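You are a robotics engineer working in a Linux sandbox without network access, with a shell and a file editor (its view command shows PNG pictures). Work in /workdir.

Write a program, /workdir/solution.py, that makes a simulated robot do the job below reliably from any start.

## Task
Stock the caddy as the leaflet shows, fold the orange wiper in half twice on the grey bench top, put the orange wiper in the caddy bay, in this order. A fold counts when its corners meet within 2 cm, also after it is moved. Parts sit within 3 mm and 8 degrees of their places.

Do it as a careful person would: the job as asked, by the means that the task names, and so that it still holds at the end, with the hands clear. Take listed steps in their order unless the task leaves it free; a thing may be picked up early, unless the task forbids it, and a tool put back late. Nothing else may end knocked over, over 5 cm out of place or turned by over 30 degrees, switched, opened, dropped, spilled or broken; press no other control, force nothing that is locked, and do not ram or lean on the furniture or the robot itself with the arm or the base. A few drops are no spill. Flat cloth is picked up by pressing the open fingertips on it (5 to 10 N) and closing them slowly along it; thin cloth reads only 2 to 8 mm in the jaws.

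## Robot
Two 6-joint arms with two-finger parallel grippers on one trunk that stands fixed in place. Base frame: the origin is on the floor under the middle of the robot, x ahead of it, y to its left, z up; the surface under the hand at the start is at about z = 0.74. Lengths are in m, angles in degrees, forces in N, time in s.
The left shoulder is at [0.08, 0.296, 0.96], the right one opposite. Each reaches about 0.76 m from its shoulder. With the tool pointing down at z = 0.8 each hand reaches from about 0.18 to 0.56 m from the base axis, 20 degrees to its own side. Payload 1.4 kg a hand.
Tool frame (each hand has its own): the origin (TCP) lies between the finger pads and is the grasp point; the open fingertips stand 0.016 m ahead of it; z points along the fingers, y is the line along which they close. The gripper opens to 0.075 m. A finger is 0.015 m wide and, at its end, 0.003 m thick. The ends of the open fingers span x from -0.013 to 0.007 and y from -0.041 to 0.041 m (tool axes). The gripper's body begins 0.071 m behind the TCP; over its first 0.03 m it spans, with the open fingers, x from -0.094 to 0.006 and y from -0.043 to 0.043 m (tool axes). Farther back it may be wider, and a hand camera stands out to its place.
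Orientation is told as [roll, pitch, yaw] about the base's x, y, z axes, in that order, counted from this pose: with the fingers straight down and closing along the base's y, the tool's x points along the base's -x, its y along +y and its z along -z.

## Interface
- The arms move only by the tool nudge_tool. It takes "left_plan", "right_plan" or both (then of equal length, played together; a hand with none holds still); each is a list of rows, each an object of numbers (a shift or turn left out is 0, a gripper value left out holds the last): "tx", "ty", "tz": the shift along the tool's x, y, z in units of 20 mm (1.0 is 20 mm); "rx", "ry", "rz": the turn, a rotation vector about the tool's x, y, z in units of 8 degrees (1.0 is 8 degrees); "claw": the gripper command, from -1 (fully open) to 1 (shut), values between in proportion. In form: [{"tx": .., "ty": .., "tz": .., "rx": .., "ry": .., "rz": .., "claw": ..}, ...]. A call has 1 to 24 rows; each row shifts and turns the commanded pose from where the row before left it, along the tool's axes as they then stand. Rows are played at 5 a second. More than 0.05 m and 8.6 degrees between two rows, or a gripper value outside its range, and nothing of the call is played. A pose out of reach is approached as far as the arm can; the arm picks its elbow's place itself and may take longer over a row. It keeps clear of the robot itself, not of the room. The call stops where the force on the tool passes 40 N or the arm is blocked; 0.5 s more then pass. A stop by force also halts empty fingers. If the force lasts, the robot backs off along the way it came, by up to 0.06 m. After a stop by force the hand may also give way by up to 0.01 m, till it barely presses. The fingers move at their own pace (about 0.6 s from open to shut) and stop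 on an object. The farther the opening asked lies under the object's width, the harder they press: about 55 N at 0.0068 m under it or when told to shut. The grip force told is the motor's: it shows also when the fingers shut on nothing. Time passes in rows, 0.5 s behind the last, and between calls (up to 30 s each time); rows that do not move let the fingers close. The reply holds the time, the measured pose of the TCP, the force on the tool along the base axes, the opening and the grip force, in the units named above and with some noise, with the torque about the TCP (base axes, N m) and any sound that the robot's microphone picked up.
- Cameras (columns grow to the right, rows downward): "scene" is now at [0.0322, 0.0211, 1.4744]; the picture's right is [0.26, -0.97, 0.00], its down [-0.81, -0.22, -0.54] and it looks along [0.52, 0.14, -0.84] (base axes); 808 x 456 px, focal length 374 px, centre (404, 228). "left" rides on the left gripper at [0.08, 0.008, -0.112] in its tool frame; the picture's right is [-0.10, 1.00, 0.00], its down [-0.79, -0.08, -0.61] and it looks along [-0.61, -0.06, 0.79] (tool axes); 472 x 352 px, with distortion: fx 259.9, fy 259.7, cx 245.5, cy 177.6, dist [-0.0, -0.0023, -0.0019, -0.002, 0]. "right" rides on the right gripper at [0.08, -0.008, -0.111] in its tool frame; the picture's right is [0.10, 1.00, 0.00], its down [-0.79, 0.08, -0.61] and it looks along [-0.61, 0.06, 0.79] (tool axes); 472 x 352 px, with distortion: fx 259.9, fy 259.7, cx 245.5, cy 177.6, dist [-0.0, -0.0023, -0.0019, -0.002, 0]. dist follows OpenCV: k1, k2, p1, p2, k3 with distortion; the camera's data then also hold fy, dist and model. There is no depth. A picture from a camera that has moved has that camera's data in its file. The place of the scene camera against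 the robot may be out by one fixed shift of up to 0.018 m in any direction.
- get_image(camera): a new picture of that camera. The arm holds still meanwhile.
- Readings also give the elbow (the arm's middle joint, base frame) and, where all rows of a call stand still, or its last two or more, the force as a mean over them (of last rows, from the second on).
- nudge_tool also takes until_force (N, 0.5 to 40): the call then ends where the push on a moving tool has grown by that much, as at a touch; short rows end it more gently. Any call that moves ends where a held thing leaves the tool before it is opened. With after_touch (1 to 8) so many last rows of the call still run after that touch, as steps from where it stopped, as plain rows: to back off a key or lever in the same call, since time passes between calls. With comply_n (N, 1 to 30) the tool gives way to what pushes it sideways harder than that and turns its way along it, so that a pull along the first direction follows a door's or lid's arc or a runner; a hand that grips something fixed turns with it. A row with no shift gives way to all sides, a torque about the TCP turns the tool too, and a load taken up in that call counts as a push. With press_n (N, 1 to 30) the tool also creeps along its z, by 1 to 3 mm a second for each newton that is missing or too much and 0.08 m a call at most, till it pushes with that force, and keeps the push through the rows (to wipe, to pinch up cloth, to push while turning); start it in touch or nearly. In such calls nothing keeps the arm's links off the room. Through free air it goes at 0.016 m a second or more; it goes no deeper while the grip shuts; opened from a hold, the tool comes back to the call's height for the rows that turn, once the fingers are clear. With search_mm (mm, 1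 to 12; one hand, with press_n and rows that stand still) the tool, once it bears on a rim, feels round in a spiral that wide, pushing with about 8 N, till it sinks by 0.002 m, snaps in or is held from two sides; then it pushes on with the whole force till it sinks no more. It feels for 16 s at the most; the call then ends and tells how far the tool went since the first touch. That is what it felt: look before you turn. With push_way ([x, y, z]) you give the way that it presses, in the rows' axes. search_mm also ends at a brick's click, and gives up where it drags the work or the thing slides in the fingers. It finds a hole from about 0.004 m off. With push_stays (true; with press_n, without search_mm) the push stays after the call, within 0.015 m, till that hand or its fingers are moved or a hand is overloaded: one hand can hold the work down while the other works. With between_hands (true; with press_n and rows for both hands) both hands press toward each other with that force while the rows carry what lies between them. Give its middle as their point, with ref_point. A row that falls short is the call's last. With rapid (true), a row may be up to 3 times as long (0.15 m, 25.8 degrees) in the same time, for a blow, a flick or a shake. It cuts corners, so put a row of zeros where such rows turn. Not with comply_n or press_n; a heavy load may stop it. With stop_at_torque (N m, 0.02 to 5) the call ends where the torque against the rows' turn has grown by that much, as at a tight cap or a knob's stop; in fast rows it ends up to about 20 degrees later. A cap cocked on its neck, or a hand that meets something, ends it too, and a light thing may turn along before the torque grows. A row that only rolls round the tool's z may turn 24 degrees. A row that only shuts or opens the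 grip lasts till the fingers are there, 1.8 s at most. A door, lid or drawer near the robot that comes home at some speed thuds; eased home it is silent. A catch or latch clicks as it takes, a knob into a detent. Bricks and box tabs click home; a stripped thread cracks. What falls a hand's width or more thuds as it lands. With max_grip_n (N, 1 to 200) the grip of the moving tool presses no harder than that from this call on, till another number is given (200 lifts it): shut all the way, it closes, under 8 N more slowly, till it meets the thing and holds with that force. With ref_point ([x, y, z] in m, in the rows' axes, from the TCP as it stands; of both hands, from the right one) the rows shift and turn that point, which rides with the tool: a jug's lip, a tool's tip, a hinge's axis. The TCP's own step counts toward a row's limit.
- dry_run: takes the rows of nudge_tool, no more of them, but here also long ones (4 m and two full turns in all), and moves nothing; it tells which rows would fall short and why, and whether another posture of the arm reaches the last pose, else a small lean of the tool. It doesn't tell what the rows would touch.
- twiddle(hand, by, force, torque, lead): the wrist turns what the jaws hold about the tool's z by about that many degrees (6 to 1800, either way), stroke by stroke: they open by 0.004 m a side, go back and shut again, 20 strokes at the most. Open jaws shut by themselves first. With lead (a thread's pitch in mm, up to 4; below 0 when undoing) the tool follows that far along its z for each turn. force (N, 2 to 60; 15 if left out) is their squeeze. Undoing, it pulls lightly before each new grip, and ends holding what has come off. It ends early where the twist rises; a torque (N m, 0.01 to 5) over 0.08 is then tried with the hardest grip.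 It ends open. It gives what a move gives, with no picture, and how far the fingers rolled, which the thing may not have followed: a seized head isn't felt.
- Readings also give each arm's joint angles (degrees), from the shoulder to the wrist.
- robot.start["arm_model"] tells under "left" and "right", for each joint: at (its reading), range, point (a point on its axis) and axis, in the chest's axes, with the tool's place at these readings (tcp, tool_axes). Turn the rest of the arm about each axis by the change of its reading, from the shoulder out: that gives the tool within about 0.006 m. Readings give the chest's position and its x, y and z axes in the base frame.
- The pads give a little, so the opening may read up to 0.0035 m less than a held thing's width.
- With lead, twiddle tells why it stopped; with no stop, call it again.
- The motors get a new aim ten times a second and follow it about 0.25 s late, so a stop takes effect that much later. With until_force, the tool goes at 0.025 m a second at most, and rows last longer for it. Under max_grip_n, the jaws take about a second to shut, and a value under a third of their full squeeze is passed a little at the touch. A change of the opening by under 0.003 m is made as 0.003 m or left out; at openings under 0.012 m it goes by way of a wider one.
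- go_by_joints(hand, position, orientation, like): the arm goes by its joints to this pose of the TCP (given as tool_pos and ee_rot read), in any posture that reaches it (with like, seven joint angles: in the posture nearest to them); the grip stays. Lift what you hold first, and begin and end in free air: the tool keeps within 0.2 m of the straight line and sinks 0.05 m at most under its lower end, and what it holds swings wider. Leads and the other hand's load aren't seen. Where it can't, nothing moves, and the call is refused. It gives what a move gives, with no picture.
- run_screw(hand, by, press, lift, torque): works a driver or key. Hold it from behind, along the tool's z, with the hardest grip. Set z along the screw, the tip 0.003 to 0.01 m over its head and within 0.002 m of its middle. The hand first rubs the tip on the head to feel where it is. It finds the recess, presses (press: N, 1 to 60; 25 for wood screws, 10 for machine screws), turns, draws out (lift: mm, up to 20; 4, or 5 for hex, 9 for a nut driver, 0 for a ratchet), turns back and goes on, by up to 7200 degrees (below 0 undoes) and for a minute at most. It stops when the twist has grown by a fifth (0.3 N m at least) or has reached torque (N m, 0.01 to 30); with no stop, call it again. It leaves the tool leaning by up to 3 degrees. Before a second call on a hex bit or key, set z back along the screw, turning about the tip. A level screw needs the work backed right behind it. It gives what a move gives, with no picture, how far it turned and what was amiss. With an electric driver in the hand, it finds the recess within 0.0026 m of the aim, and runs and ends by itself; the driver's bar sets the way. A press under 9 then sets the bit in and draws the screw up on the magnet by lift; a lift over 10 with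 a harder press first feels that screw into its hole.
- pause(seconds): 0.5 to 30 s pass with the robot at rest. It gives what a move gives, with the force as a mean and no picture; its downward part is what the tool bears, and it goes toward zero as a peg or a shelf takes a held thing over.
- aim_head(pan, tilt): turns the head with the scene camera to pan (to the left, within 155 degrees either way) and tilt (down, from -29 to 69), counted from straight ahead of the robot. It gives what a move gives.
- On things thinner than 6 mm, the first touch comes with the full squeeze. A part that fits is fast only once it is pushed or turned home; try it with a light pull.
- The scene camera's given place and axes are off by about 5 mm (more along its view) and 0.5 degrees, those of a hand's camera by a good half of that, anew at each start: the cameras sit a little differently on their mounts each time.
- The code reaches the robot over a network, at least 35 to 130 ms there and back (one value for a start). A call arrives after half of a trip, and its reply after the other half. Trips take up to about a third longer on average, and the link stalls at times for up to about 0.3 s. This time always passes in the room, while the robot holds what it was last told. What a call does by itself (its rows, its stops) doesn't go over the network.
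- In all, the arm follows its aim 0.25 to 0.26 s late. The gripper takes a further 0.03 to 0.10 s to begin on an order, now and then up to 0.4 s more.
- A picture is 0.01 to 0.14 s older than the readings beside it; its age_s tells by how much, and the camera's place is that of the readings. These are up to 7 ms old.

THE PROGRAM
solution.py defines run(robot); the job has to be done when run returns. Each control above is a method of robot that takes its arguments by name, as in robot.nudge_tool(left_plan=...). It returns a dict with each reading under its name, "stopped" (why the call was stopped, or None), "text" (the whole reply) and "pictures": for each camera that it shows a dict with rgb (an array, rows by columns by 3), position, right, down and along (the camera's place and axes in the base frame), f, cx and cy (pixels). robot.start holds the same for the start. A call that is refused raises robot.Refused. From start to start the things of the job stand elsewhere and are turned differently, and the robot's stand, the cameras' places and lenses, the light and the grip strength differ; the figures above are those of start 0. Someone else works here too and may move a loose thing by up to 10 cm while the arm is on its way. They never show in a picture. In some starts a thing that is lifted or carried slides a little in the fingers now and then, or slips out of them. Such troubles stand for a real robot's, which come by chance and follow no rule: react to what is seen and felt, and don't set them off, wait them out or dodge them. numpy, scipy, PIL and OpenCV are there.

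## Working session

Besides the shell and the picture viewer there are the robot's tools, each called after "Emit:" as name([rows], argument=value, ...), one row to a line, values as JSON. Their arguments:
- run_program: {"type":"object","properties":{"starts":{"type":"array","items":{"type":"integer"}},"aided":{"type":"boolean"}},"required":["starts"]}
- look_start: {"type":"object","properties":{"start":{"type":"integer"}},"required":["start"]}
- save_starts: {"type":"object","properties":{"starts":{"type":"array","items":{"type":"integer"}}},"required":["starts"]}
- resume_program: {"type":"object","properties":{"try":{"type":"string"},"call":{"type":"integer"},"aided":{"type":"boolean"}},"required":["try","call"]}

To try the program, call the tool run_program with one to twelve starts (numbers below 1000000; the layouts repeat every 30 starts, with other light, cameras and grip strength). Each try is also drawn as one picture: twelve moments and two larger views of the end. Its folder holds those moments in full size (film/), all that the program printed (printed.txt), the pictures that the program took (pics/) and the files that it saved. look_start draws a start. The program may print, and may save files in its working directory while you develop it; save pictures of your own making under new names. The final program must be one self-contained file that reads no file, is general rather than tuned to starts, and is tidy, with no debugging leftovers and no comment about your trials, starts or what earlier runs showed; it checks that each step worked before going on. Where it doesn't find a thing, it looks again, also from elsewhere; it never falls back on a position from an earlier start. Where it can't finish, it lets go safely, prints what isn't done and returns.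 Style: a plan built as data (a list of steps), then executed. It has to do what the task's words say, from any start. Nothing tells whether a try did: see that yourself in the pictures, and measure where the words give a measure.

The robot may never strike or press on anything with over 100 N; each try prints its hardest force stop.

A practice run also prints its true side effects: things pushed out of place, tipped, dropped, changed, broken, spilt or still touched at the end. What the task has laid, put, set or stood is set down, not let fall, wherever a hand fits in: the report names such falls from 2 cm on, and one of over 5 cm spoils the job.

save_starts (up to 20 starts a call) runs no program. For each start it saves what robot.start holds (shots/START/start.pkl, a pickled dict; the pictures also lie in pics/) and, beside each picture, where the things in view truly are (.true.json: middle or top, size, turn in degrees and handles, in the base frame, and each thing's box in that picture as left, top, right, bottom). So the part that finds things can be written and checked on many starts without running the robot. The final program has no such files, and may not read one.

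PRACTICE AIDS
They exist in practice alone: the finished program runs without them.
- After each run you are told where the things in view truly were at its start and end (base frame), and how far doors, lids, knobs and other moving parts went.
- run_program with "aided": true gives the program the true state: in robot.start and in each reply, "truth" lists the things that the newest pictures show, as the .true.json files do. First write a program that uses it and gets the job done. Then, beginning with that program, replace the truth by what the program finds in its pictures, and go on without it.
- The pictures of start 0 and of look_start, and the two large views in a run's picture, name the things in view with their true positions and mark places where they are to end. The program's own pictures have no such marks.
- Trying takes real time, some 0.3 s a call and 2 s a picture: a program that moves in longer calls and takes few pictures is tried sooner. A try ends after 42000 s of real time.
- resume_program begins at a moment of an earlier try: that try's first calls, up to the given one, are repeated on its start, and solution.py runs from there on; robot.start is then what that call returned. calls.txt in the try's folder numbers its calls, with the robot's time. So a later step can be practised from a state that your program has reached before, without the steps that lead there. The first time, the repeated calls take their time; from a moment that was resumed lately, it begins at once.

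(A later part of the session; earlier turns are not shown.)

```bash
cd /workdir/dev; grep -h -E "# fold[12] 0|# stow 0|RESULT fold|fold1 err" ../runs/120_start{4,2,10,22}/log.txt | grep -v "# spread\|# start" | cut -c1-150; cat RR.sh L.sh; cat cyc.py sc.py | head -80; cat c52.py
```

```text
[394s c90 t171.9] # fold1 0.0813
[394s c90 t171.9] # fold1 fold1 err [0.2708 0.2893] all 0.4029
[394s c90 t171.9] RESULT fold1 False
[434s c107 t199.0] # fold1 0.0824
[434s c107 t199.0] # fold1 fold1 err [0.2844 0.2879] all 0.4047
[434s c107 t199.0] RESULT fold1 False
[488s c129 t227.7] down fold1 err [0.0216 0.0256] all 0.291
[503s c133 t238.1] # fold1 0.0443
[503s c133 t238.1] # fold1 fold1 err [0.0081 0.0092] all 0.2885
[503s c133 t238.1] RESULT fold1 True
[539s c147 t259.4] down fold1 err [0.0083 0.0457] all 0.063
[551s c151 t267.9] # fold2 0.0228
[551s c151 t267.9] # fold2 fold1 err [0.0066 0.0224] all 0.0405
[551s c151 t267.9] RESULT fold2 True
[608s c164 t291.3] hanging fold1 err [0.0051 0.0063] all 0.0103
[630s c170 t303.8] # stow 0.0197
[630s c170 t303.8] # stow fold1 err [0.0055 0.0055] all 0.0075
[1281s c284 t538.5] down fold1 err [0.0301 0.0358] all 0.2922
[1298s c288 t548.0] # fold1 0.045
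[1298s c288 t548.0] # fold1 fold1 err [0.0137 0.0036] all 0.2888
[1298s c288 t548.0] RESULT fold1 True
[1376s c302 t568.9] down fold1 err [0.0105 0.0175] all 0.0588
[1397s c306 t577.2] # fold2 0.0229
[1397s c306 t577.2] # fold2 fold1 err [0.0095 0.0136] all 0.0385
[1397s c306 t577.2] RESULT fold2 True
[1494s c318 t599.5] hanging fold1 err [0.0324 0.0052] all 0.0382
[1539s c324 t611.9] # stow 0.0158
[1539s c324 t611.9] # stow fold1 err [0.0304 0.0405] all 0.0418
[758s c179 t319.9] down fold1 err [0.021  0.0255] all 0.2941
[773s c183 t329.7] # fold1 0.0431
[773s c183 t329.7] # fold1 fold1 err [0.0132 0.0202] all 0.2944
[773s c183 t329.7] RESULT fold1 True
[809s c195 t348.3] down fold1 err [0.0086 0.0289] all 0.0432
[823s c199 t356.5] # fold2 0.0215
[823s c199 t356.5] # fold2 fold1 err [0.0145 0.0185] all 0.0248
[823s c199 t356.5] RESULT fold2 True
[879s c212 t379.5] hanging fold1 err [0.1949 0.1976] all 0.2617
[900s c218 t391.9] # stow 0.024
[900s c218 t391.9] # stow fold1 err [0.1825 0.1715] all 0.1932
[577s c139 t270.4] down fold1 err [0.0284 0.0331] all 0.2893
[592s c143 t280.4] # fold1 0.0423
[592s c143 t280.4] # fold1 fold1 err [0.0173 0.01  ] all 0.2902
[592s c143 t280.4] RESULT fold1 True
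[641s c158 t302.7] down fold1 err [0.016  0.0539] all 0.069
[653s c162 t311.2] # fold2 0.0214
[653s c162 t311.2] # fold2 fold1 err [0.0153 0.0515] all 0.0592
[653s c162 t311.2] RESULT fold2 True
[688s c174 t332.4] # stow 0.0217
[688s c174 t332.4] # stow fold1 err [0.0305 0.0274] all 0.0313
[744s c187 t355.6] hanging fold1 err [0.2131 0.0097] all 0.2181
[766s c193 t368.5] # stow 0.0193
[766s c193 t368.5] # stow fold1 err [0.0374 0.0152] all 0.0642
#!/bin/bash
# RR.sh N : outcome digest of the last N runs
cd /workdir/runs; for R in $(ls | tail -$1); do echo -n "$R: "; python3 - $R <<'PY'
import re,sys
out=[];err=''
for l in open(sys.argv[1]+'/log.txt'):
    m=re.match(r'\[\d+s c(\d+) t([\d.]+)\] (.*)',l)
    if not m: continue
    c,t,x=m.groups()
    e=re.match(r'# (\w+) fold1 err \[([\d. e-]+)\] all ([\d.]+)',x)
    if e: err={'fold1':'/'.join(str(round(1e3*float(v))) for v in e[2].split()),'fold2':str(round(1e3*float(e[3]))),'stow':str(round(1e3*float(e[3])))}.get(e[1],'')
    if x.startswith('TROUBLE'): out.append('!'+' '.join(x.split()[2:])[-22:].replace(' ','_'))
    if x.startswith('RESULT'):
        _,n,ok=x.split(); out.append(n+(f'({err})' if err else '')+('+' if ok=='True' else '-')+(f'c{c}' if ok=='True' else ''))
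print(' '.join(out),'t',t)
PY
done
#!/bin/bash
# L.sh N regex : log lines of the last N runs
cd /workdir/runs; for R in $(ls | tail -$(( $1 > 12 ? 1 : $1 ))); do echo == $R; grep -E "TROUB|Error|RESULT|$2" $R/log.txt | sed -E 's/np.float64//g; s/array//g; s/^\[[0-9]*s (c[0-9]*) t[0-9.]*\]/\1/; s/sides.*//; s/ +/ /g' | uniq | cut -c1-${C:-190} | head -${H:-60}; tail -3 $R/printed.txt 2>/dev/null | grep -E "Error|line"; done; date
import sys,glob,pickle,re
# cyc.py RUN tag,tag -> RUN:n list of scene views with those survey tags
out=[]
for a in sys.argv[1:]:
    R,tags=a.split(':'); tags=tags.split(',')
    calls={int(m.group(1)):m.group(2) for m in re.finditer(r' c(\d+) t[\d.]+\] # (\w+)',open(f'../runs/{R}/log.txt').read())}
    for f in sorted(glob.glob(f'../runs/{R}/v*_scene.pkl')):
        d=pickle.load(open(f,'rb'))
        if calls.get(d['calls']) in tags: out.append(f"{R}:{int(f.split('/v')[-1][:3])}")
print(','.join(out))
from lib import *
import sys,glob
# sc.py RUN n1,n2 cols scale : scene crops round the wiper with true corners
ims=[]; S=float(sys.argv[4]); cols=int(sys.argv[3])
for item in sys.argv[2].split(','):
    run,n=item.split(':') if ':' in item else (sys.argv[1],item)
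    v=load_view(glob.glob(f'../runs/{run}'+('' if '_' in run else '*')+f'/v{int(n):03d}_*.pkl')[0]); w=v.truth['orange wiper']
    c=v.project(np.array(w['own_corners'])); m=v.project(np.array([w['centre']]))[0].astype(int); R=int(sys.argv[5]) if len(sys.argv)>5 else 70
    im=cv2.getRectSubPix(v.rgb.astype(np.float32),(2*R,2*R),tuple(map(float,m))); im=cv2.resize(im,None,fx=S,fy=S,interpolation=cv2.INTER_CUBIC); im=np.clip(im*1.25,0,255).astype(np.uint8)[...,::-1].copy()
    for k,p in enumerate((c-m+R)*S): cv2.circle(im,tuple(int(x) for x in p),2,[(255,0,0),(0,255,0),(255,255,0),(255,0,255)][k],-1)
    cv2.putText(im,item,(2,14),0,0.5,(0,255,0)); ims.append(im)
while len(ims)%cols: ims.append(ims[0]*0)
cv2.imwrite('../view/v.png',np.vstack([np.hstack(ims[i:i+cols]) for i in range(0,len(ims),cols)]))
def run(robot):
    global SHUT
    rig,caddy=dev_setup(robot,park=False); room=dev_room(caddy); rig.look('scene'); room=dev_room(caddy)
    for k,w in enumerate((0.0038,0.0028,0.002,0.0)):
        o=survey(rig,'start'); side=Hem.toward(o,-90 if k%2 else 180)
        place=side.middle+(0.07 if k<2 else -0.07)*side.along+0.014*side.inward
        SHUT=w
        holds=choose_holds(room,{'right':[Pinch(place,side.along)]},rig.arms['left'].balls); hover_over(rig,room,holds,0.03)
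        try: close_on(rig,holds)
        except Trouble as e: dbg('TROUBLE',e)
        rig.shift({'right':0.06*UP}); dbg('held',w,rig.arms['right'].opening,_D.last['right_grip_force']); rig.look('right'); W('held')
        rig.shift({'right':-0.075*UP}); let_go(rig,room,['right'])
    SHUT=0.0
    o=survey(rig,'start'); near=Hem.toward(o,180)
    draw_back(rig,room,near,hem_holds(room,near,[squaring(room,near)])); park(rig,room); survey(rig,'end')
```

```bash
cd /workdir/dev; ls ../runs | tail -16 | tr '\n' ' '; echo; sed -i 's/tail -\$1)/tail -$1 | head -${2:-99})/' RR.sh; ./RR.sh 14 12
```

```text
119_start6 119_start7 120_start0 120_start1 120_start10 120_start15 120_start2 120_start22 120_start25 120_start3 120_start4 120_start5 120_start6 120_start7 121_start4 122_start4 
120_start0: unfold- smooth- smooth- smooth- !id_not_catch_the_wiper drawback- !id_not_catch_the_wiper drawback- drawback- smooth- smooth- drawback- drawback- drawback- !id_not_catch_the_wiper smooth- t 619.4
120_start1: unfold- smooth- smooth- !id_not_catch_the_wiper drawback- !id_not_catch_the_wiper drawback- !id_not_catch_the_wiper drawback- smooth- smooth- !id_not_catch_the_wiper drawback- drawback+c293 !id_not_catch_the_wiper fold1(261/283)- t 620.3
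120_start10: unfold- unfold- drawback+c157 fold1(13/20)+c183 fold2(25)+c199 stow(193)- fetch- unfold- !he_wiper_where_it_lies unfold- t 619.5
120_start15: unfold- smooth- smooth- smooth- unfold- unfold- t 711.0
120_start2: !he_wiper_where_it_lies unfold- unfold- !id_not_catch_the_wiper drawback- drawback- unfold- drawback+c263 fold1(14/4)+c288 fold2(38)+c306 stow(42)- t 611.9
120_start22: unfold- drawback+c118 fold1(17/10)+c143 fold2(59)+c162 !id_not_catch_the_wiper stow(31)- stow(64)- fetch- unfold- unfold- t 780.5
120_start25: unfold- unfold- !id_not_catch_the_wiper smooth- !id_not_catch_the_wiper smooth- unfold- smooth- smooth- smooth- t 631.6
120_start3: unfold- smooth- smooth- smooth- unfold- unfold- smooth- t 633.9
120_start4: unfold+c73 !id_not_catch_the_wiper fold1(271/289)- !id_not_catch_the_wiper fold1(284/288)- fold1(8/9)+c133 fold2(40)+c151 stow(8)+c170 t 303.8
120_start5: unfold- drawback- drawback- drawback- smooth- !id_not_catch_the_wiper smooth- !id_not_catch_the_wiper smooth- unfold- drawback- t 640.8
120_start6: unfold- !he_wiper_where_it_lies smooth- !id_not_catch_the_wiper smooth- !_now_the_measured_one) smooth- unfold+c235 fold1(20/38)+c260 fold2(44)+c278 stow(57)- fetch- t 628.0
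120_start7: unfold- unfold- smooth- !id_not_catch_the_wiper smooth- t 614.2
```

```bash
cd /workdir/dev; python3 - <<'E'
import re
p='src/66_folding.py'; s=open(p).read()
s=s.replace("{1: 0.006, 2: 0.068, 4: 0.045}, {1: 0.022, 2: 0.032, 4: 0.032}","{1: 0.006, 2: 0.068, 4: 0.068}, {1: 0.022, 2: 0.032, 4: 0.032}")
s=s.replace('''def near_hem(outline):
    return smooth_hem(outline, 180, 0.04, 0.02)''','''def near_hem(outline, within=0.02):
    return smooth_hem(outline, 180, 0.04, within)''')
i=s.index('def stow_wiper')
s=s[:i]+'''def lay_folded(rig, room, outline, middle, heading, lean):
    """Lift the folded cloth by its second crease until its plies hang straight, and lay it out toward a heading."""
    crease, way = Hem.toward(outline, 90), level(heading)
    hold = gather_end(rig, room, crease, "left", 4)
    start = tips(rig)["right"]
    rising = [start + back * crease.inward + up * UP for back, up in ((0.015, 0.04), (0.05, 0.09), (0.08, 0.165))]
    lead_wiper(rig, room, {"right": rising}, {"right": hold.axes})
    upright = hold.moved(turn_about_z(wrapped(2 * (heading - heading_of(crease.inward))) / 2)).axes
    axes = {"right": Rotation.from_rotvec(lean * np.cross(UP, way), degrees=True).as_matrix() @ upright}
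    stations = [(0.14, 0.17)] + [(1.08 * up, up) for up in np.linspace(0.125, 0.03, 5)] + [(0, 0.016)]
    track = [middle + (0.072 - GATHER_DEPTH[4] - back) * way + up * UP for back, up in stations]
    lead_wiper(rig, room, {"right": line(rising[-1], track[0], 4)}, axes, rest=3)
    rig.look('scene'); FE('hanging')  #dbg
    lead_wiper(rig, room, {"right": track[1:]}, axes, step=0.02)
    pose, openings = rig.arms["right"].pose, line(0.008, 0.035, 5)
    rig.press({"right": [shifted(pose, 0.3 * each * UP) for each in openings]}, {}, {"right": openings}, rest=2)
    rig.look('right')  #dbg
    pose = rig.arms["right"].pose
    rig.move({"right": [shifted(pose, up * UP - 0.05 * pose[:3, 2]) for up in (0, 0.04)]}, step=0.012)


def straighten(rig, room, outline):
    lay_folded(rig, room, outline, working_corner(room) + [0.09, -0.14, 0], 85, 0)


def stow_wiper(rig, room, outline):
    lay_folded(rig, room, outline, at_height(carry(room.caddy, BAY_MIDDLE), BAY_Z + 0.004), heading_of(room.caddy[:3, 0]) - 85, 35)
'''
open(p,'w').write(s)
p='src/64_spreading.py'; s=open(p).read()
s=s.replace("working_corner(room) + [0.27 if heading == 0 else 0.02, -0.03, 0.015], heading","working_corner(room) + ([0.29, -0.02, 0.02] if heading == 0 else [0.02, -0.03, 0.015]), heading")
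s=s.replace("+ 1.5 * (near < far)","+ 4 * (near < far)")
s=s.replace("near, hem, goes = near_hem(outline),","near, hem, goes = near_hem(outline, 0.03),")
open(p,'w').write(s)
E
cat > loop.py <<'E'
STEPS=[('spread',spread_wiper,lies_flat),('fold1',fold_first,lies_halved),('fold2',fold_second,lies_quartered),('even',straighten,lies_quartered),('stow',stow_wiper,lies_in_bay)]
def cloth_loop(rig,room,index,until,steps=99,strict=False):
    o=survey(rig,'start')
    while _D.time<until and steps:
        name,do,check=STEPS[index]; steps-=1
        top=index
        try:
            do(rig,room,o); park(rig,room)
        except Trouble as e:
            dbg('TROUBLE',name,e); let_go(rig,room); top=max(index-1,0)
        o=survey(rig,name)
        if name=='fold1': SE('')
        holding=next((k for k in range(top,-1,-1) if STEPS[k][2](room,o)),-1)
        dbg('RESULT',room.goes[-1].replace(' ','') if name=='spread' else name,holding==index)
        if strict and holding<index and name!='spread': return
        index=holding+1
        if index==len(STEPS): dbg('DONE'); return
E
cat > c49.py <<'E'
def run(robot):
    rig,caddy=dev_setup(robot); room=dev_room(caddy)
    cloth_loop(rig,room,0,ARGS)
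E
cat > c50t.py <<'E'
def run(robot):
    rig,caddy=dev_setup(robot,park=False); room=dev_room(caddy); rig.look('scene'); room=dev_room(caddy)
    index,steps=ARGS
    cloth_loop(rig,room,index,1e9,steps,True)
E
sed -i 's/c43lib.py/loop.py/' B.sh; sed -i "s/'stow':str/'even':str(round(1e3*float(e[3]))),'stow':str/" RR.sh; ./B.sh c50t.py '3,2' 4
```

```text
(no output)
```

Emit:
resume_program(try="120_start4", call=151, aided=true)

```text
start 4: the program ran to its end; ended at 301 s after 20 calls; force stops 0; side effects: none; picture: runs/123_start4/film.png
truly, at the start (base frame, m): oil bottle middle [0.644, 0.328, 0.784], turned 156.0 degrees; spirit bottle middle [0.38, 0.391, 0.778], turned 57.0 degrees; grease pot middle [0.551, 0.257, 0.764], turned 90.0 degrees; polish bottle middle [0.31, 0.408, 0.774], turned 50.0 degrees; swab tube middle [0.603, 0.235, 0.78], turned -153.0 degrees; brass brush middle [0.478, 0.303, 0.781], turned -66.0 degrees; go gauge middle [0.411, 0.321, 0.773], turned -60.0 degrees; loupe middle [0.293, 0.254, 0.761], turned 95.0 degrees; no-go gauge middle [0.303, 0.348, 0.773], turned -78.0 degrees; bristle brush middle [0.462, 0.245, 0.781], turned -114.0 degrees; orange wiper middle [0.481, -0.258, 0.769], its own corners [[0.482, -0.264, 0.741], [0.432, -0.335, 0.745], [0.512, -0.3, 0.741], [0.541, -0.16, 0.742]], 18% lying open; grey bench top top [0.598, -0.11, 0.74], turned -90.0 degrees; caddy bay top [0.398, 0.105, 0.744], turned -90.0 degrees; care caddy middle [0.448, 0.105, 0.752], turned -90.0 degrees
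truly, at the end (base frame, m): oil bottle middle [0.644, 0.328, 0.784], turned 156.0 degrees; spirit bottle middle [0.38, 0.391, 0.778], turned 57.0 degrees; grease pot middle [0.551, 0.257, 0.764], turned 90.0 degrees; polish bottle middle [0.31, 0.408, 0.774], turned 50.0 degrees; swab tube middle [0.603, 0.235, 0.78], turned -153.0 degrees; brass brush middle [0.478, 0.303, 0.781], turned -66.0 degrees; go gauge middle [0.411, 0.321, 0.773], turned -60.0 degrees; loupe middle [0.293, 0.254, 0.761], turned 95.0 degrees; no-go gauge middle [0.303, 0.348, 0.773], turned -78.0 degrees; bristle brush middle [0.462, 0.245, 0.781], turned -114.0 degrees; orange wiper middle [0.365, -0.187, 0.755], its own corners [[0.399, -0.253, 0.741], [0.405, -0.247, 0.741], [0.389, -0.281, 0.741], [0.406, -0.254, 0.75]], 19% lying open; grey bench top top [0.598, -0.11, 0.74], turned -90.0 degrees; caddy bay top [0.398, 0.105, 0.744], turned -90.0 degrees
```

```bash
cd /workdir/dev; ./L.sh 1 'err|closed|misfit|edge off|chosen'; cat full.py | head -20; R=$(ls ../runs | tail -1); ls ../runs/$R | grep pkl | tr '\n' ' '
```

```text
== 123_start4
c2 # start fold1 err [0.0066 0.0224] all 0.0405
c2 chosen 0.0 [(8, 0, ([ 0.4465, -0.2374]))]
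c4 edge off left [(-0.0044753880036809725), (-0.0058839989323399644)]
c10 wiper closed [[0.519, -0.359, 0.741], [0.518, -0.354, 0.743], [0.513, -0.348, 0.755], [0.513, -0.346, 0.777]] 0.23 0.789 
c11 closed [0.0029]
c14 hanging fold1 err [0.0454 0.0305] all 0.0481
c20 # even fold1 err [0.0085 0.0332] all 0.0376
c20 misfit [0.1307 0.1684 0.069 0.1693] 0.0103 -0.0126 0.0334
c20 RESULT even False
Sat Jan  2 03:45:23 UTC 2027
import sys,glob,pickle,numpy as np,cv2
from lib import *
# full.py cols scale RUN:n,n : whole pictures upright with true corners
cols=int(sys.argv[1]); S=float(sys.argv[2]); ims=[]
for a in sys.argv[3:]:
    R,ns=a.split(':'); fs=sorted(glob.glob(f'../runs/{R}*/v*.pkl'))
    for n in ns.split(','):
        n=max(min(int(n),len(fs)-1),-len(fs)); v=load_view(fs[int(n)]); im=v.rgb; w=v.truth.get('orange wiper'); c=v.project(np.array(w['own_corners'])) if w else []
        if v.cam=='scene':
            m=v.project(np.array(w['centre'])).astype(int); im=cv2.resize(cv2.getRectSubPix(im,(236,176),tuple(map(float,m))),(472,352),interpolation=cv2.INTER_CUBIC); c=(c-m+[118,88])*2
        else: im=im[::-1,::-1]; c=np.array([471,351])-c if w else []
        im=cv2.resize(np.ascontiguousarray(im),None,fx=S,fy=S,interpolation=cv2.INTER_CUBIC); im=np.clip(im*1.2,0,255).astype(np.uint8)[...,::-1].copy(); cv2.putText(im,fs[int(n)].split('/')[-1][:-4],(2,14),0,0.5,(0,255,0))
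        for k,p in enumerate(c): cv2.circle(im,tuple(int(x*S) for x in p),2,[(255,0,0),(0,255,0),(255,255,0),(255,0,255)][k],-1)
        ims.append(im)
while len(ims)%cols: ims.append(ims[0]*0)
cv2.imwrite('../view/v.png',np.vstack([np.hstack(ims[i:i+cols]) for i in range(0,len(ims),cols)]))
s000_cal.pkl v000_scene.pkl v001_scene.pkl v002_right.pkl v003_right.pkl v004_scene.pkl v005_right.pkl v006_scene.pkl 
```

```bash
cd /workdir/dev; python3 full.py 3 1.1 123:1,2,3,4,5,6
```

```text
(no output)
```

View /workdir/view/v.png

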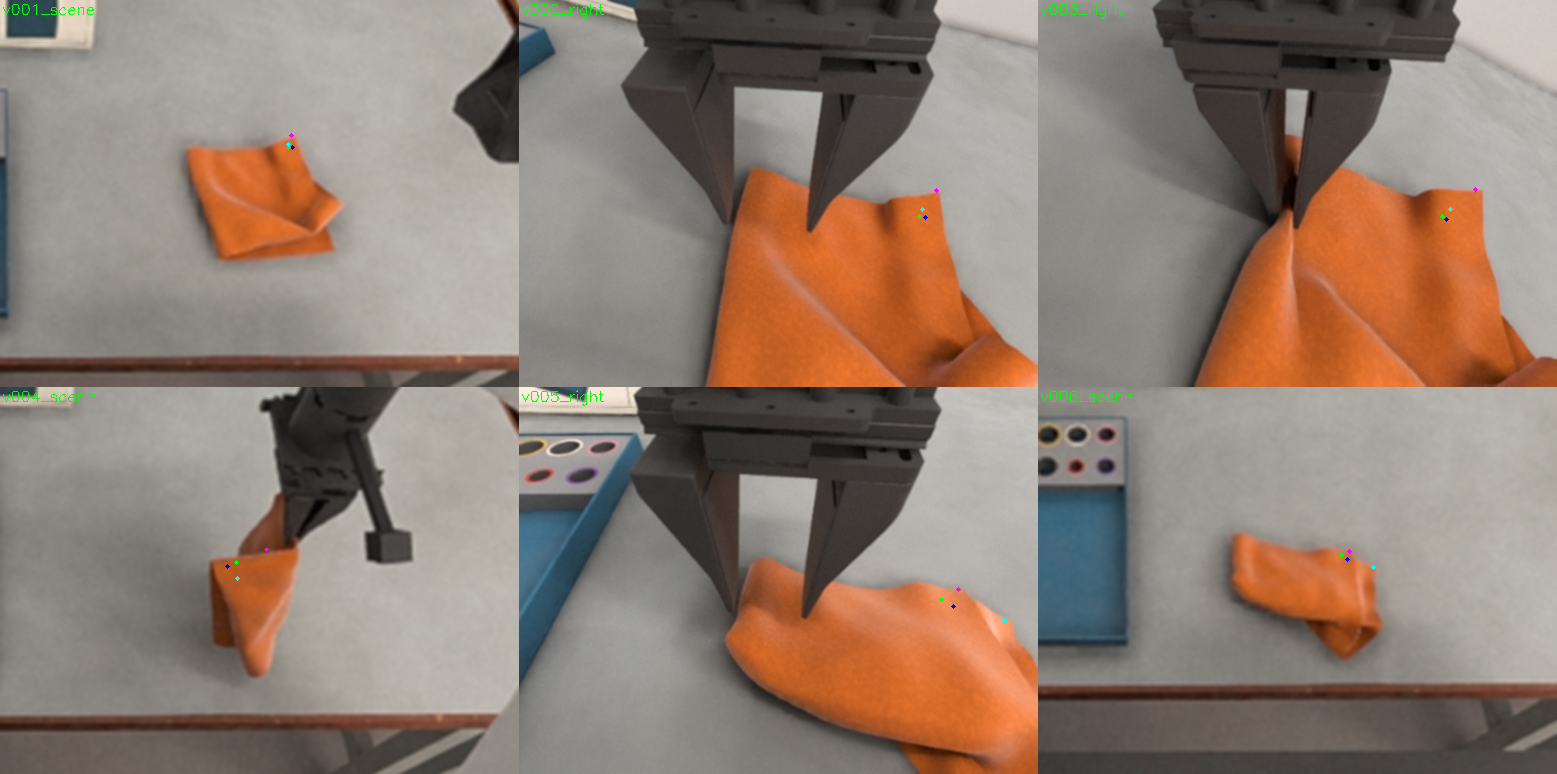

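```bash
cd /workdir/dev; cat mock.py; cat t_l.py; cat rooms.py; grep -h "strip errors" ../runs/12*/log.txt ../runs/11[4-9]*/log.txt | cut -d' ' -f8- | head -30
```

```text
from lib import *
import lib
class MockRig(Rig):
    def __init__(s):
        s.arms={h:Arm(h) for h in SIDE}; s.log=[]
        for h,a in s.arms.items(): a.force=np.zeros(3); a.opening=0.003; s.put(h,park_pose(h))
    def put(s,h,g): a=s.arms[h]; a.angles=a.aim=joints_at(h,g); a.read=pose_at(h,a.aim)
    def play(s,ways,*a,**k):
        for goals in zip(*ways.values()):
            for h,g in zip(ways,goals): s.put(h,g)
            s.log.append({h:a.read for h,a in s.arms.items()})
    def look(s,c): pass
def desc(p):
    z=p[:3,2]; return f"tip{np.round(tip_of(p),2)} hd{heading_of(-p[:3,0]):.0f} tilt{np.degrees(np.arccos(-z[2])):.0f}>{heading_of(z):.0f}"
def report(rig,room,every=3):
    worst=[9,9,9]
    for i,l in enumerate(rig.log):
        b={h:balls_at(h,p,0.01) for h,p in l.items()}; sp=[solve_arm(h,p[:3,3],p[:3,:3])[1] for h,p in l.items()]; cl=[room.clearance(b[h]) for h in l]; g=balls_apart(*b.values()); worst=np.minimum(worst,[min(sp),min(cl),g])
        if (every and (i%every==0 or i==len(rig.log)-1)) or (i%2==0 and (min(sp)<0.005 or min(cl)<0.004 or g<0.014)): print(i,'|'.join(desc(p)+f" sp{s:.3f} cl{c:.3f}" for p,s,c in zip(l.values(),sp,cl)),f"gap{g:.3f}")
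    print('rows',len(rig.log),'worst spare,clear,gap',worst); rig.log=[]
lib.W=lambda *a:None
class FakeOutline:
    def __init__(s,x0,x1,y0,y1):
        P=np.array([[x0,y0,WIPER_Z],[x1,y0,WIPER_Z],[x1,y1,WIPER_Z],[x0,y1,WIPER_Z]]); s.points=P; s.middle=P.mean(0)
        s.corners=[Corner(P[i],unit(np.array([P[(i+1)%4]-P[i],P[i-1]-P[i]])),np.array([.3,.3]),0) for i in range(4)]
    farthest=Outline.farthest
class Echo:
    def __init__(s,v): pass
    def corner_near(s,p): return Corner(p,None,None,0)
def quiet(keep=('chosen',)):
    lib.dbg=lambda *a:print(*a) if a[0] in keep or (a[0]=='track' and a[-1]>100) else None
from mock import *
from rooms import *
quiet(())
lib.stretch=lambda rig:None
for n in (25,10,6,5):
    room=room_of(n,True); wc=working_corner(room); print('==',n,wc)
    for name,L,R,tw,end,heading,length in [
      *[('draw',None,(wc+[0.12,-0.15,0],h),{'right':t},wc+[0.12,-0.07-0.394,0.015],-90,0.374) for h,t in((-90,0),(90,180),(0,-90))],
      *[('tri',(wc+[0.12,-0.09,0],-90),(wc+[0.12,-0.464,0.015],h),{'left':0,'right':t},wc+[0.02,-0.03,0.015],180,0.206) for h,t in((75,0),(-68,180))],
      *[('hem',(wc+[0.02,-0.03,0.015],-45),(wc+[0.19,-0.22,0],h),{'left':0,'right':180-h},wc+[0.27,-0.03,0.015],0,0.255) for h in(0,60,-60,-100)],
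      *[('far',(wc+[0.26,-0.04,0],0),(wc+[0.26,-0.28,0],0),{'left':-135,'right':135},wc+[0.27,-0.03,0.015],0,0.255)],
      *[('near',(wc+[0.03,-0.04,0],0),(wc+[0.03,-0.28,0],0),{'left':-45,'right':45},wc+[0.02,-0.03,0.015],180,0.255)]]:
        rig=MockRig()
        for hand,x in (('left',L),('right',R)):
            if x:
                for lean in range(0,60,5):
                    p=at_tip(x[0],tool_axes(x[1],lean))
                    if in_reach(hand,p[:3,3],p[:3,:3],spare=0.015,room=7): break
                rig.put(hand,p)
        try:
            lay_out(rig,room,tw,end,heading,length); print(name,tw,[desc(rig.arms[h].pose) for h in tw],end=' '); report(rig,room,0)
        except Trouble as e: print(name,tw,'TROUBLE',e)
from lib import *
import lib,json,glob
def truth(n):
    t={}
    for f in glob.glob(f'../shots/{n}/pics/000_*.true.json'): t.update({x['name']:x for x in json.load(open(f))['things']})
    return t
CX={25:(.348,.055),22:(.398,.055),**dict.fromkeys((1,19,26),(.398,.105)),**dict.fromkeys((2,9,14,15,16,28),(.448,.055)),**dict.fromkeys((4,11,12,13,21),(.448,.105)),0:(.448,.155),20:(.448,.155),5:(.448,.205),7:(.448,.205),**dict.fromkeys((10,17,23,24,27),(.498,.055)),**dict.fromkeys((3,8,18),(.498,.105)),6:(.498,.155),29:(.498,.155)}
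def room_of(n,stocked=True):
    t=truth(n); lib._D.truth={k:v for k,v in t.items() if k=='leaflet' or not stocked}
    if 'leaflet' not in t: lib._D.truth['leaflet']=dict(centre=[CX[n][0]+0.295,CX[n][1]-0.1],yaw=-90)
    return dev_room(pose_of([*CX[n],0]))
[([0.535, -0.332], [1.0, 261.0, 1.0]), ([0.576, -0.045], [-1.0, 283.0, 3.0])]
[([0.497, -0.373], [1.0, 12.0, 5.0]), ([0.487, -0.094], [15.0, 5.0, 13.0])]
[([0.505, -0.364], [3.0, 6.0, 12.0]), ([0.487, -0.076], [-3.0, -2.0, 0.0])]
[([0.481, -0.399], [-1.0, 13.0, -11.0]), ([0.524, -0.112], [10.0, -3.0, 0.0])]
[([0.591, -0.344], [-1.0, -271.0, -4.0]), ([0.58, -0.063], [9.0, -289.0, 4.0])]
[([0.591, -0.344], [-5.0, 284.0, -2.0]), ([0.319, -0.364], [14.0, 288.0, 0.0])]
[([0.52, -0.355], [4.0, -7.0, 1.0]), ([0.504, -0.067], [-2.0, -4.0, -8.0])]
[([0.51, -0.31], [-16.0, 4.0, 11.0]), ([0.473, -0.033], [-19.0, 33.0, 8.0])]
[([0.523, -0.083], [-6.0, 65.0, -3.0]), ([0.504, -0.376], [-16.0, 65.0, -6.0])]
[([0.509, -0.063], [12.0, -22.0, 0.0]), ([0.505, -0.356], [10.0, 3.0, -1.0])]
[([0.618, -0.081], [-4.0, -297.0, 0.0]), ([0.326, -0.071], [2.0, -274.0, 7.0])]
[([0.514, -0.064], [-3.0, 3.0, -5.0]), ([0.504, -0.356], [-6.0, 17.0, -4.0])]
[([0.527, -0.304], [-6.0, -9.0, 7.0]), ([0.497, -0.032], [13.0, -15.0, 6.0])]
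[([0.462, -0.004], [17.0, 24.0, 21.0]), ([0.509, -0.283], [4.0, 7.0, 6.0])]
```

```bash
cd /workdir/dev; cp src/66_folding.py old_66i.py; python3 - <<'E'
p='src/66_folding.py'; s=open(p).read()
s=s.replace("{1: 0.006, 2: 0.068, 4: 0.068}, {1: 0.022, 2: 0.032, 4: 0.032}","{1: 0.006, 2: 0.008, 4: 0.008}, {1: 0.022, 2: 0.028, 4: 0.03}")
a=s.index('def hem_holds'); b=s.index('def lies_flat')
s=s[:a]+'''def hem_holds(room, hem, plies, motion=None, most_lean=55):
    """Holds for both hands on a near edge, which can also be undone after a motion; or None."""
    if hem is None or min(corner[0] for corner in hem.corners.values()) < room.front + 0.008:
        return None
    motions = [] if motion is None else [motion @ pose_of(GATHER_DEPTH[plies] * hem.inward)]
    holds, cost = best_holds(room, {hand: [replace(pinch, most_lean=most_lean) for pinch in edge_gathers(hem, hand, plies)] for hand in SIDE},
                             motions=motions)
    dbg('chosen', cost, holds and [(round(h.heading), h.lean) for h in holds.values()])  #dbg
    return holds if cost < 60 else None


def placing(hem, corner, heading):
    """The motion that takes an edge's left corner to a point, and turns the edge to run toward a heading from there."""
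    return taking(hem.corners["left"], wrapped(heading - heading_of(hem.along)), corner)


def squaring(room, hem):
    return placing(hem, working_corner(room) + [0.006, 0.015, 0], -92)


def turning_strip(room, crease):
    return placing(crease, working_corner(room) + [0.006, 0.015 - HALF_SIDE, 0], 0)


def stowing(room, crease):
    return placing(crease, at_height(carry(room.caddy, BAY_MIDDLE + [-0.072, 0.072, 0]), BAY_Z + 0.002), heading_of(room.caddy[:3, 0]) - 90)


'''+s[b:]
s=s.replace("hem_holds(room, near, most_lean=5)","hem_holds(room, near, 1, most_lean=5)")
open(p,'w').write(s)
E
python3 build.py dev >/dev/null; cat > t_f.py <<'E'
from mock import *
from rooms import *
quiet()
for n in (25,22,1,2,5,10,6):
    room=room_of(n,True); wc=working_corner(room); print('==',n,wc,room.caddy[:2,3])
    x=wc[0]+0.09
    crease=Hem({'left':np.array([x,wc[1]+0.01,WIPER_Z]),'right':np.array([x,wc[1]-0.282,WIPER_Z])})
    hem_holds(room,crease,2); hem_holds(room,crease,2,turning_strip(room,crease))
    end=Hem({'left':wc+[0.006,0.015,0],'right':wc+[0.006,0.015-0.146,0]})
    hem_holds(room,end,2); hem_holds(room,end,2,pose_of([0.22,0,0]))
    cr=Hem({'left':wc+[0.10,0.015,0],'right':wc+[0.10,0.015-0.146,0]})
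    hem_holds(room,cr,4); hem_holds(room,cr,4,stowing(room,cr))
E
python3 t_f.py
```

```text
== 25 [ 0.275 -0.085  0.742] [0.348 0.055]
chosen 1.7493671756935556 [(-90, 5), (-90, 0)]
chosen 200 None
chosen 4.464274922590743 [(-90, 30), (90, 35)]
chosen 15.478647668095665 [(-90, 45), (90, 20)]
chosen 5.100507090630877 [(-90, 25), (90, 40)]
chosen 200 None
== 22 [ 0.275 -0.085  0.742] [0.398 0.055]
chosen 1.7493671756935556 [(-90, 5), (-90, 0)]
chosen 200 None
chosen 4.464274922590743 [(-90, 30), (90, 35)]
chosen 200 None
chosen 4.8737198862612034 [(-90, 30), (90, 35)]
chosen 9.63908445205509 [(-90, 30), (90, 30)]
== 1 [ 0.275 -0.035  0.742] [0.398 0.105]
chosen 2.5702645159936623 [(-90, 0), (-90, 0)]
chosen 200 None
chosen 4.042418005970802 [(-90, 30), (90, 35)]
chosen 200 None
chosen 4.467293497803761 [(-90, 30), (90, 35)]
chosen 9.475817865829876 [(-90, 30), (90, 30)]
== 2 [ 0.275 -0.085  0.742] [0.448 0.055]
chosen 1.7493671756935556 [(-90, 5), (-90, 0)]
chosen 200 None
chosen 4.464274922590743 [(-90, 30), (90, 35)]
chosen 200 None
chosen 4.8737198862612034 [(-90, 30), (90, 35)]
chosen 9.78423761888417 [(-90, 30), (90, 30)]
== 5 [0.275 0.    0.742] [0.448 0.205]
chosen 2.354205001565464 [(-90, 5), (90, 0)]
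chosen 200 None
chosen 3.8813218148708533 [(-90, 35), (90, 30)]
chosen 200 None
chosen 4.293551620835791 [(-90, 35), (90, 30)]
chosen 10.68775973619434 [(-90, 30), (90, 30)]
== 10 [ 0.323 -0.085  0.742] [0.498 0.055]
chosen 2.238217981710453 [(-90, 15), (-90, 0)]
chosen 32.082953055722825 [(-90, 50), (-90, 40)]
chosen 4.687112891150442 [(-90, 30), (90, 35)]
chosen 200 None
chosen 5.0565342336704315 [(-90, 30), (90, 35)]
chosen 10.052692802100255 [(-90, 30), (90, 30)]
== 6 [0.323 0.    0.742] [0.498 0.155]
chosen 2.5038145035305592 [(-90, 5), (90, 0)]
chosen 18.998446533884966 [(-90, 50), (-90, 35)]
chosen 4.091922667048915 [(-90, 35), (90, 30)]
chosen 200 None
chosen 4.508002175181879 [(-90, 35), (90, 30)]
chosen 10.200695326675326 [(-90, 30), (90, 30)]
```

```bash
cd /workdir/dev; python3 - <<'E'
p='src/66_folding.py'; s=open(p).read()
a=s.index('def gather_end'); 
s=s[:a]+'''def unroll(rig, hands, way):
    """Let go of a curled edge, so that it falls flat along a way."""
    [rig.look(hand) for hand in hands]; FE('down')  #dbg
    openings = line(0.003, 0.04, 6)
    rig.press({hand: [shifted(rig.arms[hand].pose, each / 2 * way) for each in openings] for hand in hands}, {},
              dict.fromkeys(hands, openings), rest=2)
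    rig.shift(dict.fromkeys(hands, 0.05 * UP), step=0.012)


def take_hem(rig, room, hem, holds):
    """Gather a near edge; tells the holds and how far right of its middle they keep it taut."""
    if holds is None:
        raise Trouble("the hands cannot take the wiper where it lies")
    holds = gather_edge(rig, room, hem, holds)
    return holds, {hand: (hold.pinch.at(0) - hem.middle) @ hem.along - SIDE[hand] * TAUT for hand, hold in holds.items()}


def hinged(along):
    """The stiffness of hands that turn most easily about an edge."""
    return np.r_[6 - 5.5 * along[:2] ** 2, 3]


def draw_out(rig, room, hem, holds, motion, depth, length):
    """Hang cloth of a length from a near edge and lay it out where a motion takes it; tells the fingertips' ends."""
    holds, reaches = take_hem(rig, room, hem, holds)
    laid = Hem({hand: carry(motion, corner) for hand, corner in hem.corners.items()})
    axes = {hand: hold.moved(motion).axes for hand, hold in holds.items()}
    tracks = {hand: track_to(laid.middle + reach * laid.along + depth * laid.inward + 0.008 * UP, heading_of(-laid.inward), length, SHORT_WAY)
              for hand, reach in reaches.items()}
    carry_wiper(rig, room, {hand: track[0] for hand, track in tracks.items()}, axes, stiffness=hinged(unit(hem.along + laid.along)))
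    rig.look('scene'); FE('hanging')  #dbg
    lead_wiper(rig, room, {hand: track[1:] for hand, track in tracks.items()}, axes, stiffness=hinged(laid.along))
    return {hand: at_tip(track[-1], axes[hand]) for hand, track in tracks.items()}, -laid.inward
'''
s=s.replace('''def gather_edge(rig, room, hem, holds, corners):
    """Take holds near corners of an edge, where a look from close by shows it."""
    hover_over(rig, room, holds, 0.04)
    for hand, corner in corners.items():
        across, along = corner_offsets(Outline(rig.look(hand), holds[hand].pinch.place), hem, corner, 0.045)
        if across is None:
            raise Trouble("the wiper is not where it was")
        holds = {**holds, hand: holds[hand].moved(pose_of(across * hem.inward + (along or 0) * SIDE[corner] * hem.along))}
''','''def gather_edge(rig, room, hem, holds):
    """Take holds near the corners of an edge, where a look from close by shows it."""
    hover_over(rig, room, holds, 0.04)
    for hand in SIDE:
        across, along = corner_offsets(Outline(rig.look(hand), holds[hand].pinch.place), hem, hand, 0.045)
        if across is None:
            raise Trouble("the wiper is not where it was")
        holds = {**holds, hand: holds[hand].moved(pose_of(across * hem.inward + (along or 0) * SIDE[hand] * hem.along))}
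''')
open(p,'w').write(s)
E
python3 build.py dev >/dev/null; cat > t_f.py <<'E'
from mock import *
from rooms import *
import sys
quiet(())
lib.FE=lambda *a:None
def fake_gather(rig,room,hem,holds):
    for h,hold in holds.items(): rig.put(h,shifted(hold.pose(0),0.025*UP))
    return holds
lib.gather_edge=fake_gather
def go(name,room,hem,plies,motion,length):
    rig=MockRig()
    try:
        draw_out(rig,room,hem,hem_holds(room,hem,plies),motion,0.02,length); print(name,[desc(a.pose) for a in rig.arms.values()],end=' '); report(rig,room,0)
    except Trouble as e: print(name,'TROUBLE',e)
for n in (25,2,5,10,6):
    room=room_of(n,True); wc=working_corner(room); print('==',n,wc,room.caddy[:2,3])
    x=0.36
    crease=Hem({'left':np.array([x,wc[1]+0.01,WIPER_Z]),'right':np.array([x,wc[1]-0.282,WIPER_Z])})
    for x0,hd in ((0.006,0),(0.006,-15),(0.03,0)):
        go(f'turn {x0} {hd}',room,crease,2,placing(crease,wc+[x0,0.015-0.146,0],hd),0.135)
    cr=Hem({'left':np.array([x,wc[1]+0.015,WIPER_Z]),'right':np.array([x,wc[1]+0.015-0.146,WIPER_Z])})
    go('stow',room,cr,4,stowing(room,cr),0.14)
E
python3 t_f.py
```

```text
== 25 [ 0.275 -0.085  0.742] [0.348 0.055]
turn 0.006 0 ['tip[ 0.29 -0.2   0.75] hd-0 tilt40>-97', 'tip[ 0.57 -0.2   0.75] hd-1 tilt14>45'] rows 33 worst spare,clear,gap [0.012  0.0218 0.0411]
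turn 0.006 -15 ['tip[ 0.29 -0.2   0.75] hd-11 tilt32>-81', 'tip[ 0.56 -0.27  0.75] hd-15 tilt10>0'] rows 32 worst spare,clear,gap [0.014  0.0228 0.0332]
turn 0.03 0 ['tip[ 0.31 -0.2   0.75] hd3 tilt40>-82', 'tip[ 0.59 -0.2   0.75] hd-2 tilt22>27'] rows 33 worst spare,clear,gap [0.0122 0.018  0.0374]
stow ['tip[0.25 0.12 0.75] hd-90 tilt30>-90', 'tip[ 0.25 -0.01  0.75] hd90 tilt35>90'] rows 27 worst spare,clear,gap [0.1159 0.0156 0.0416]
== 2 [ 0.275 -0.085  0.742] [0.448 0.055]
turn 0.006 0 ['tip[ 0.29 -0.2   0.75] hd-0 tilt40>-97', 'tip[ 0.57 -0.2   0.75] hd-1 tilt14>45'] rows 33 worst spare,clear,gap [0.012  0.0218 0.0411]
turn 0.006 -15 ['tip[ 0.29 -0.2   0.75] hd-11 tilt32>-81', 'tip[ 0.56 -0.27  0.75] hd-15 tilt10>0'] rows 32 worst spare,clear,gap [0.014  0.0228 0.0332]
turn 0.03 0 ['tip[ 0.31 -0.2   0.75] hd3 tilt40>-82', 'tip[ 0.59 -0.2   0.75] hd-2 tilt22>27'] rows 33 worst spare,clear,gap [0.0122 0.0241 0.0374]
stow ['tip[0.35 0.12 0.75] hd-90 tilt30>-90', 'tip[ 0.35 -0.01  0.75] hd90 tilt35>90'] rows 27 worst spare,clear,gap [0.0331 0.0164 0.0416]
== 5 [0.275 0.    0.742] [0.448 0.205]
track right 7 357.6
turn 0.006 0 TROUBLE there is no free way for the arms
turn 0.006 -15 ['tip[ 0.29 -0.11  0.75] hd-12 tilt22>-77', 'tip[ 0.56 -0.19  0.75] hd132 tilt58>43'] rows 35 worst spare,clear,gap [0.0121 0.0199 0.0357]
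track right 7 356.6
turn 0.03 0 TROUBLE there is no free way for the arms
stow ['tip[0.35 0.27 0.75] hd-90 tilt25>-90', 'tip[0.35 0.14 0.75] hd90 tilt30>90'] rows 28 worst spare,clear,gap [0.0416 0.0174 0.026 ]
== 10 [ 0.323 -0.085  0.742] [0.498 0.055]
turn 0.006 0 ['tip[ 0.33 -0.2   0.75] hd3 tilt40>-82', 'tip[ 0.61 -0.2   0.75] hd-2 tilt22>27'] rows 36 worst spare,clear,gap [0.0136 0.0409 0.039 ]
turn 0.006 -15 ['tip[ 0.34 -0.2   0.75] hd-11 tilt32>-81', 'tip[ 0.61 -0.27  0.75] hd-16 tilt20>0'] rows 34 worst spare,clear,gap [0.0122 0.048  0.0373]
turn 0.03 0 ['tip[ 0.36 -0.2   0.75] hd3 tilt40>-82', 'tip[ 0.64 -0.2   0.75] hd0 tilt30>0'] rows 34 worst spare,clear,gap [0.013  0.0412 0.0371]
stow ['tip[0.4  0.12 0.75] hd-90 tilt30>-90', 'tip[ 0.4  -0.01  0.75] hd90 tilt35>90'] rows 27 worst spare,clear,gap [0.0281 0.0169 0.0416]
== 6 [0.323 0.    0.742] [0.498 0.155]
track right 7 356.3
turn 0.006 0 TROUBLE there is no free way for the arms
turn 0.006 -15 ['tip[ 0.34 -0.11  0.75] hd-12 tilt22>-77', 'tip[ 0.61 -0.19  0.75] hd132 tilt58>43'] rows 35 worst spare,clear,gap [0.0128 0.0205 0.0363]
track right 7 356.3
turn 0.03 0 TROUBLE there is no free way for the arms
stow ['tip[0.4  0.22 0.75] hd-90 tilt25>-90', 'tip[0.4  0.09 0.75] hd90 tilt30>90'] rows 28 worst spare,clear,gap [0.041  0.018  0.0259]
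```

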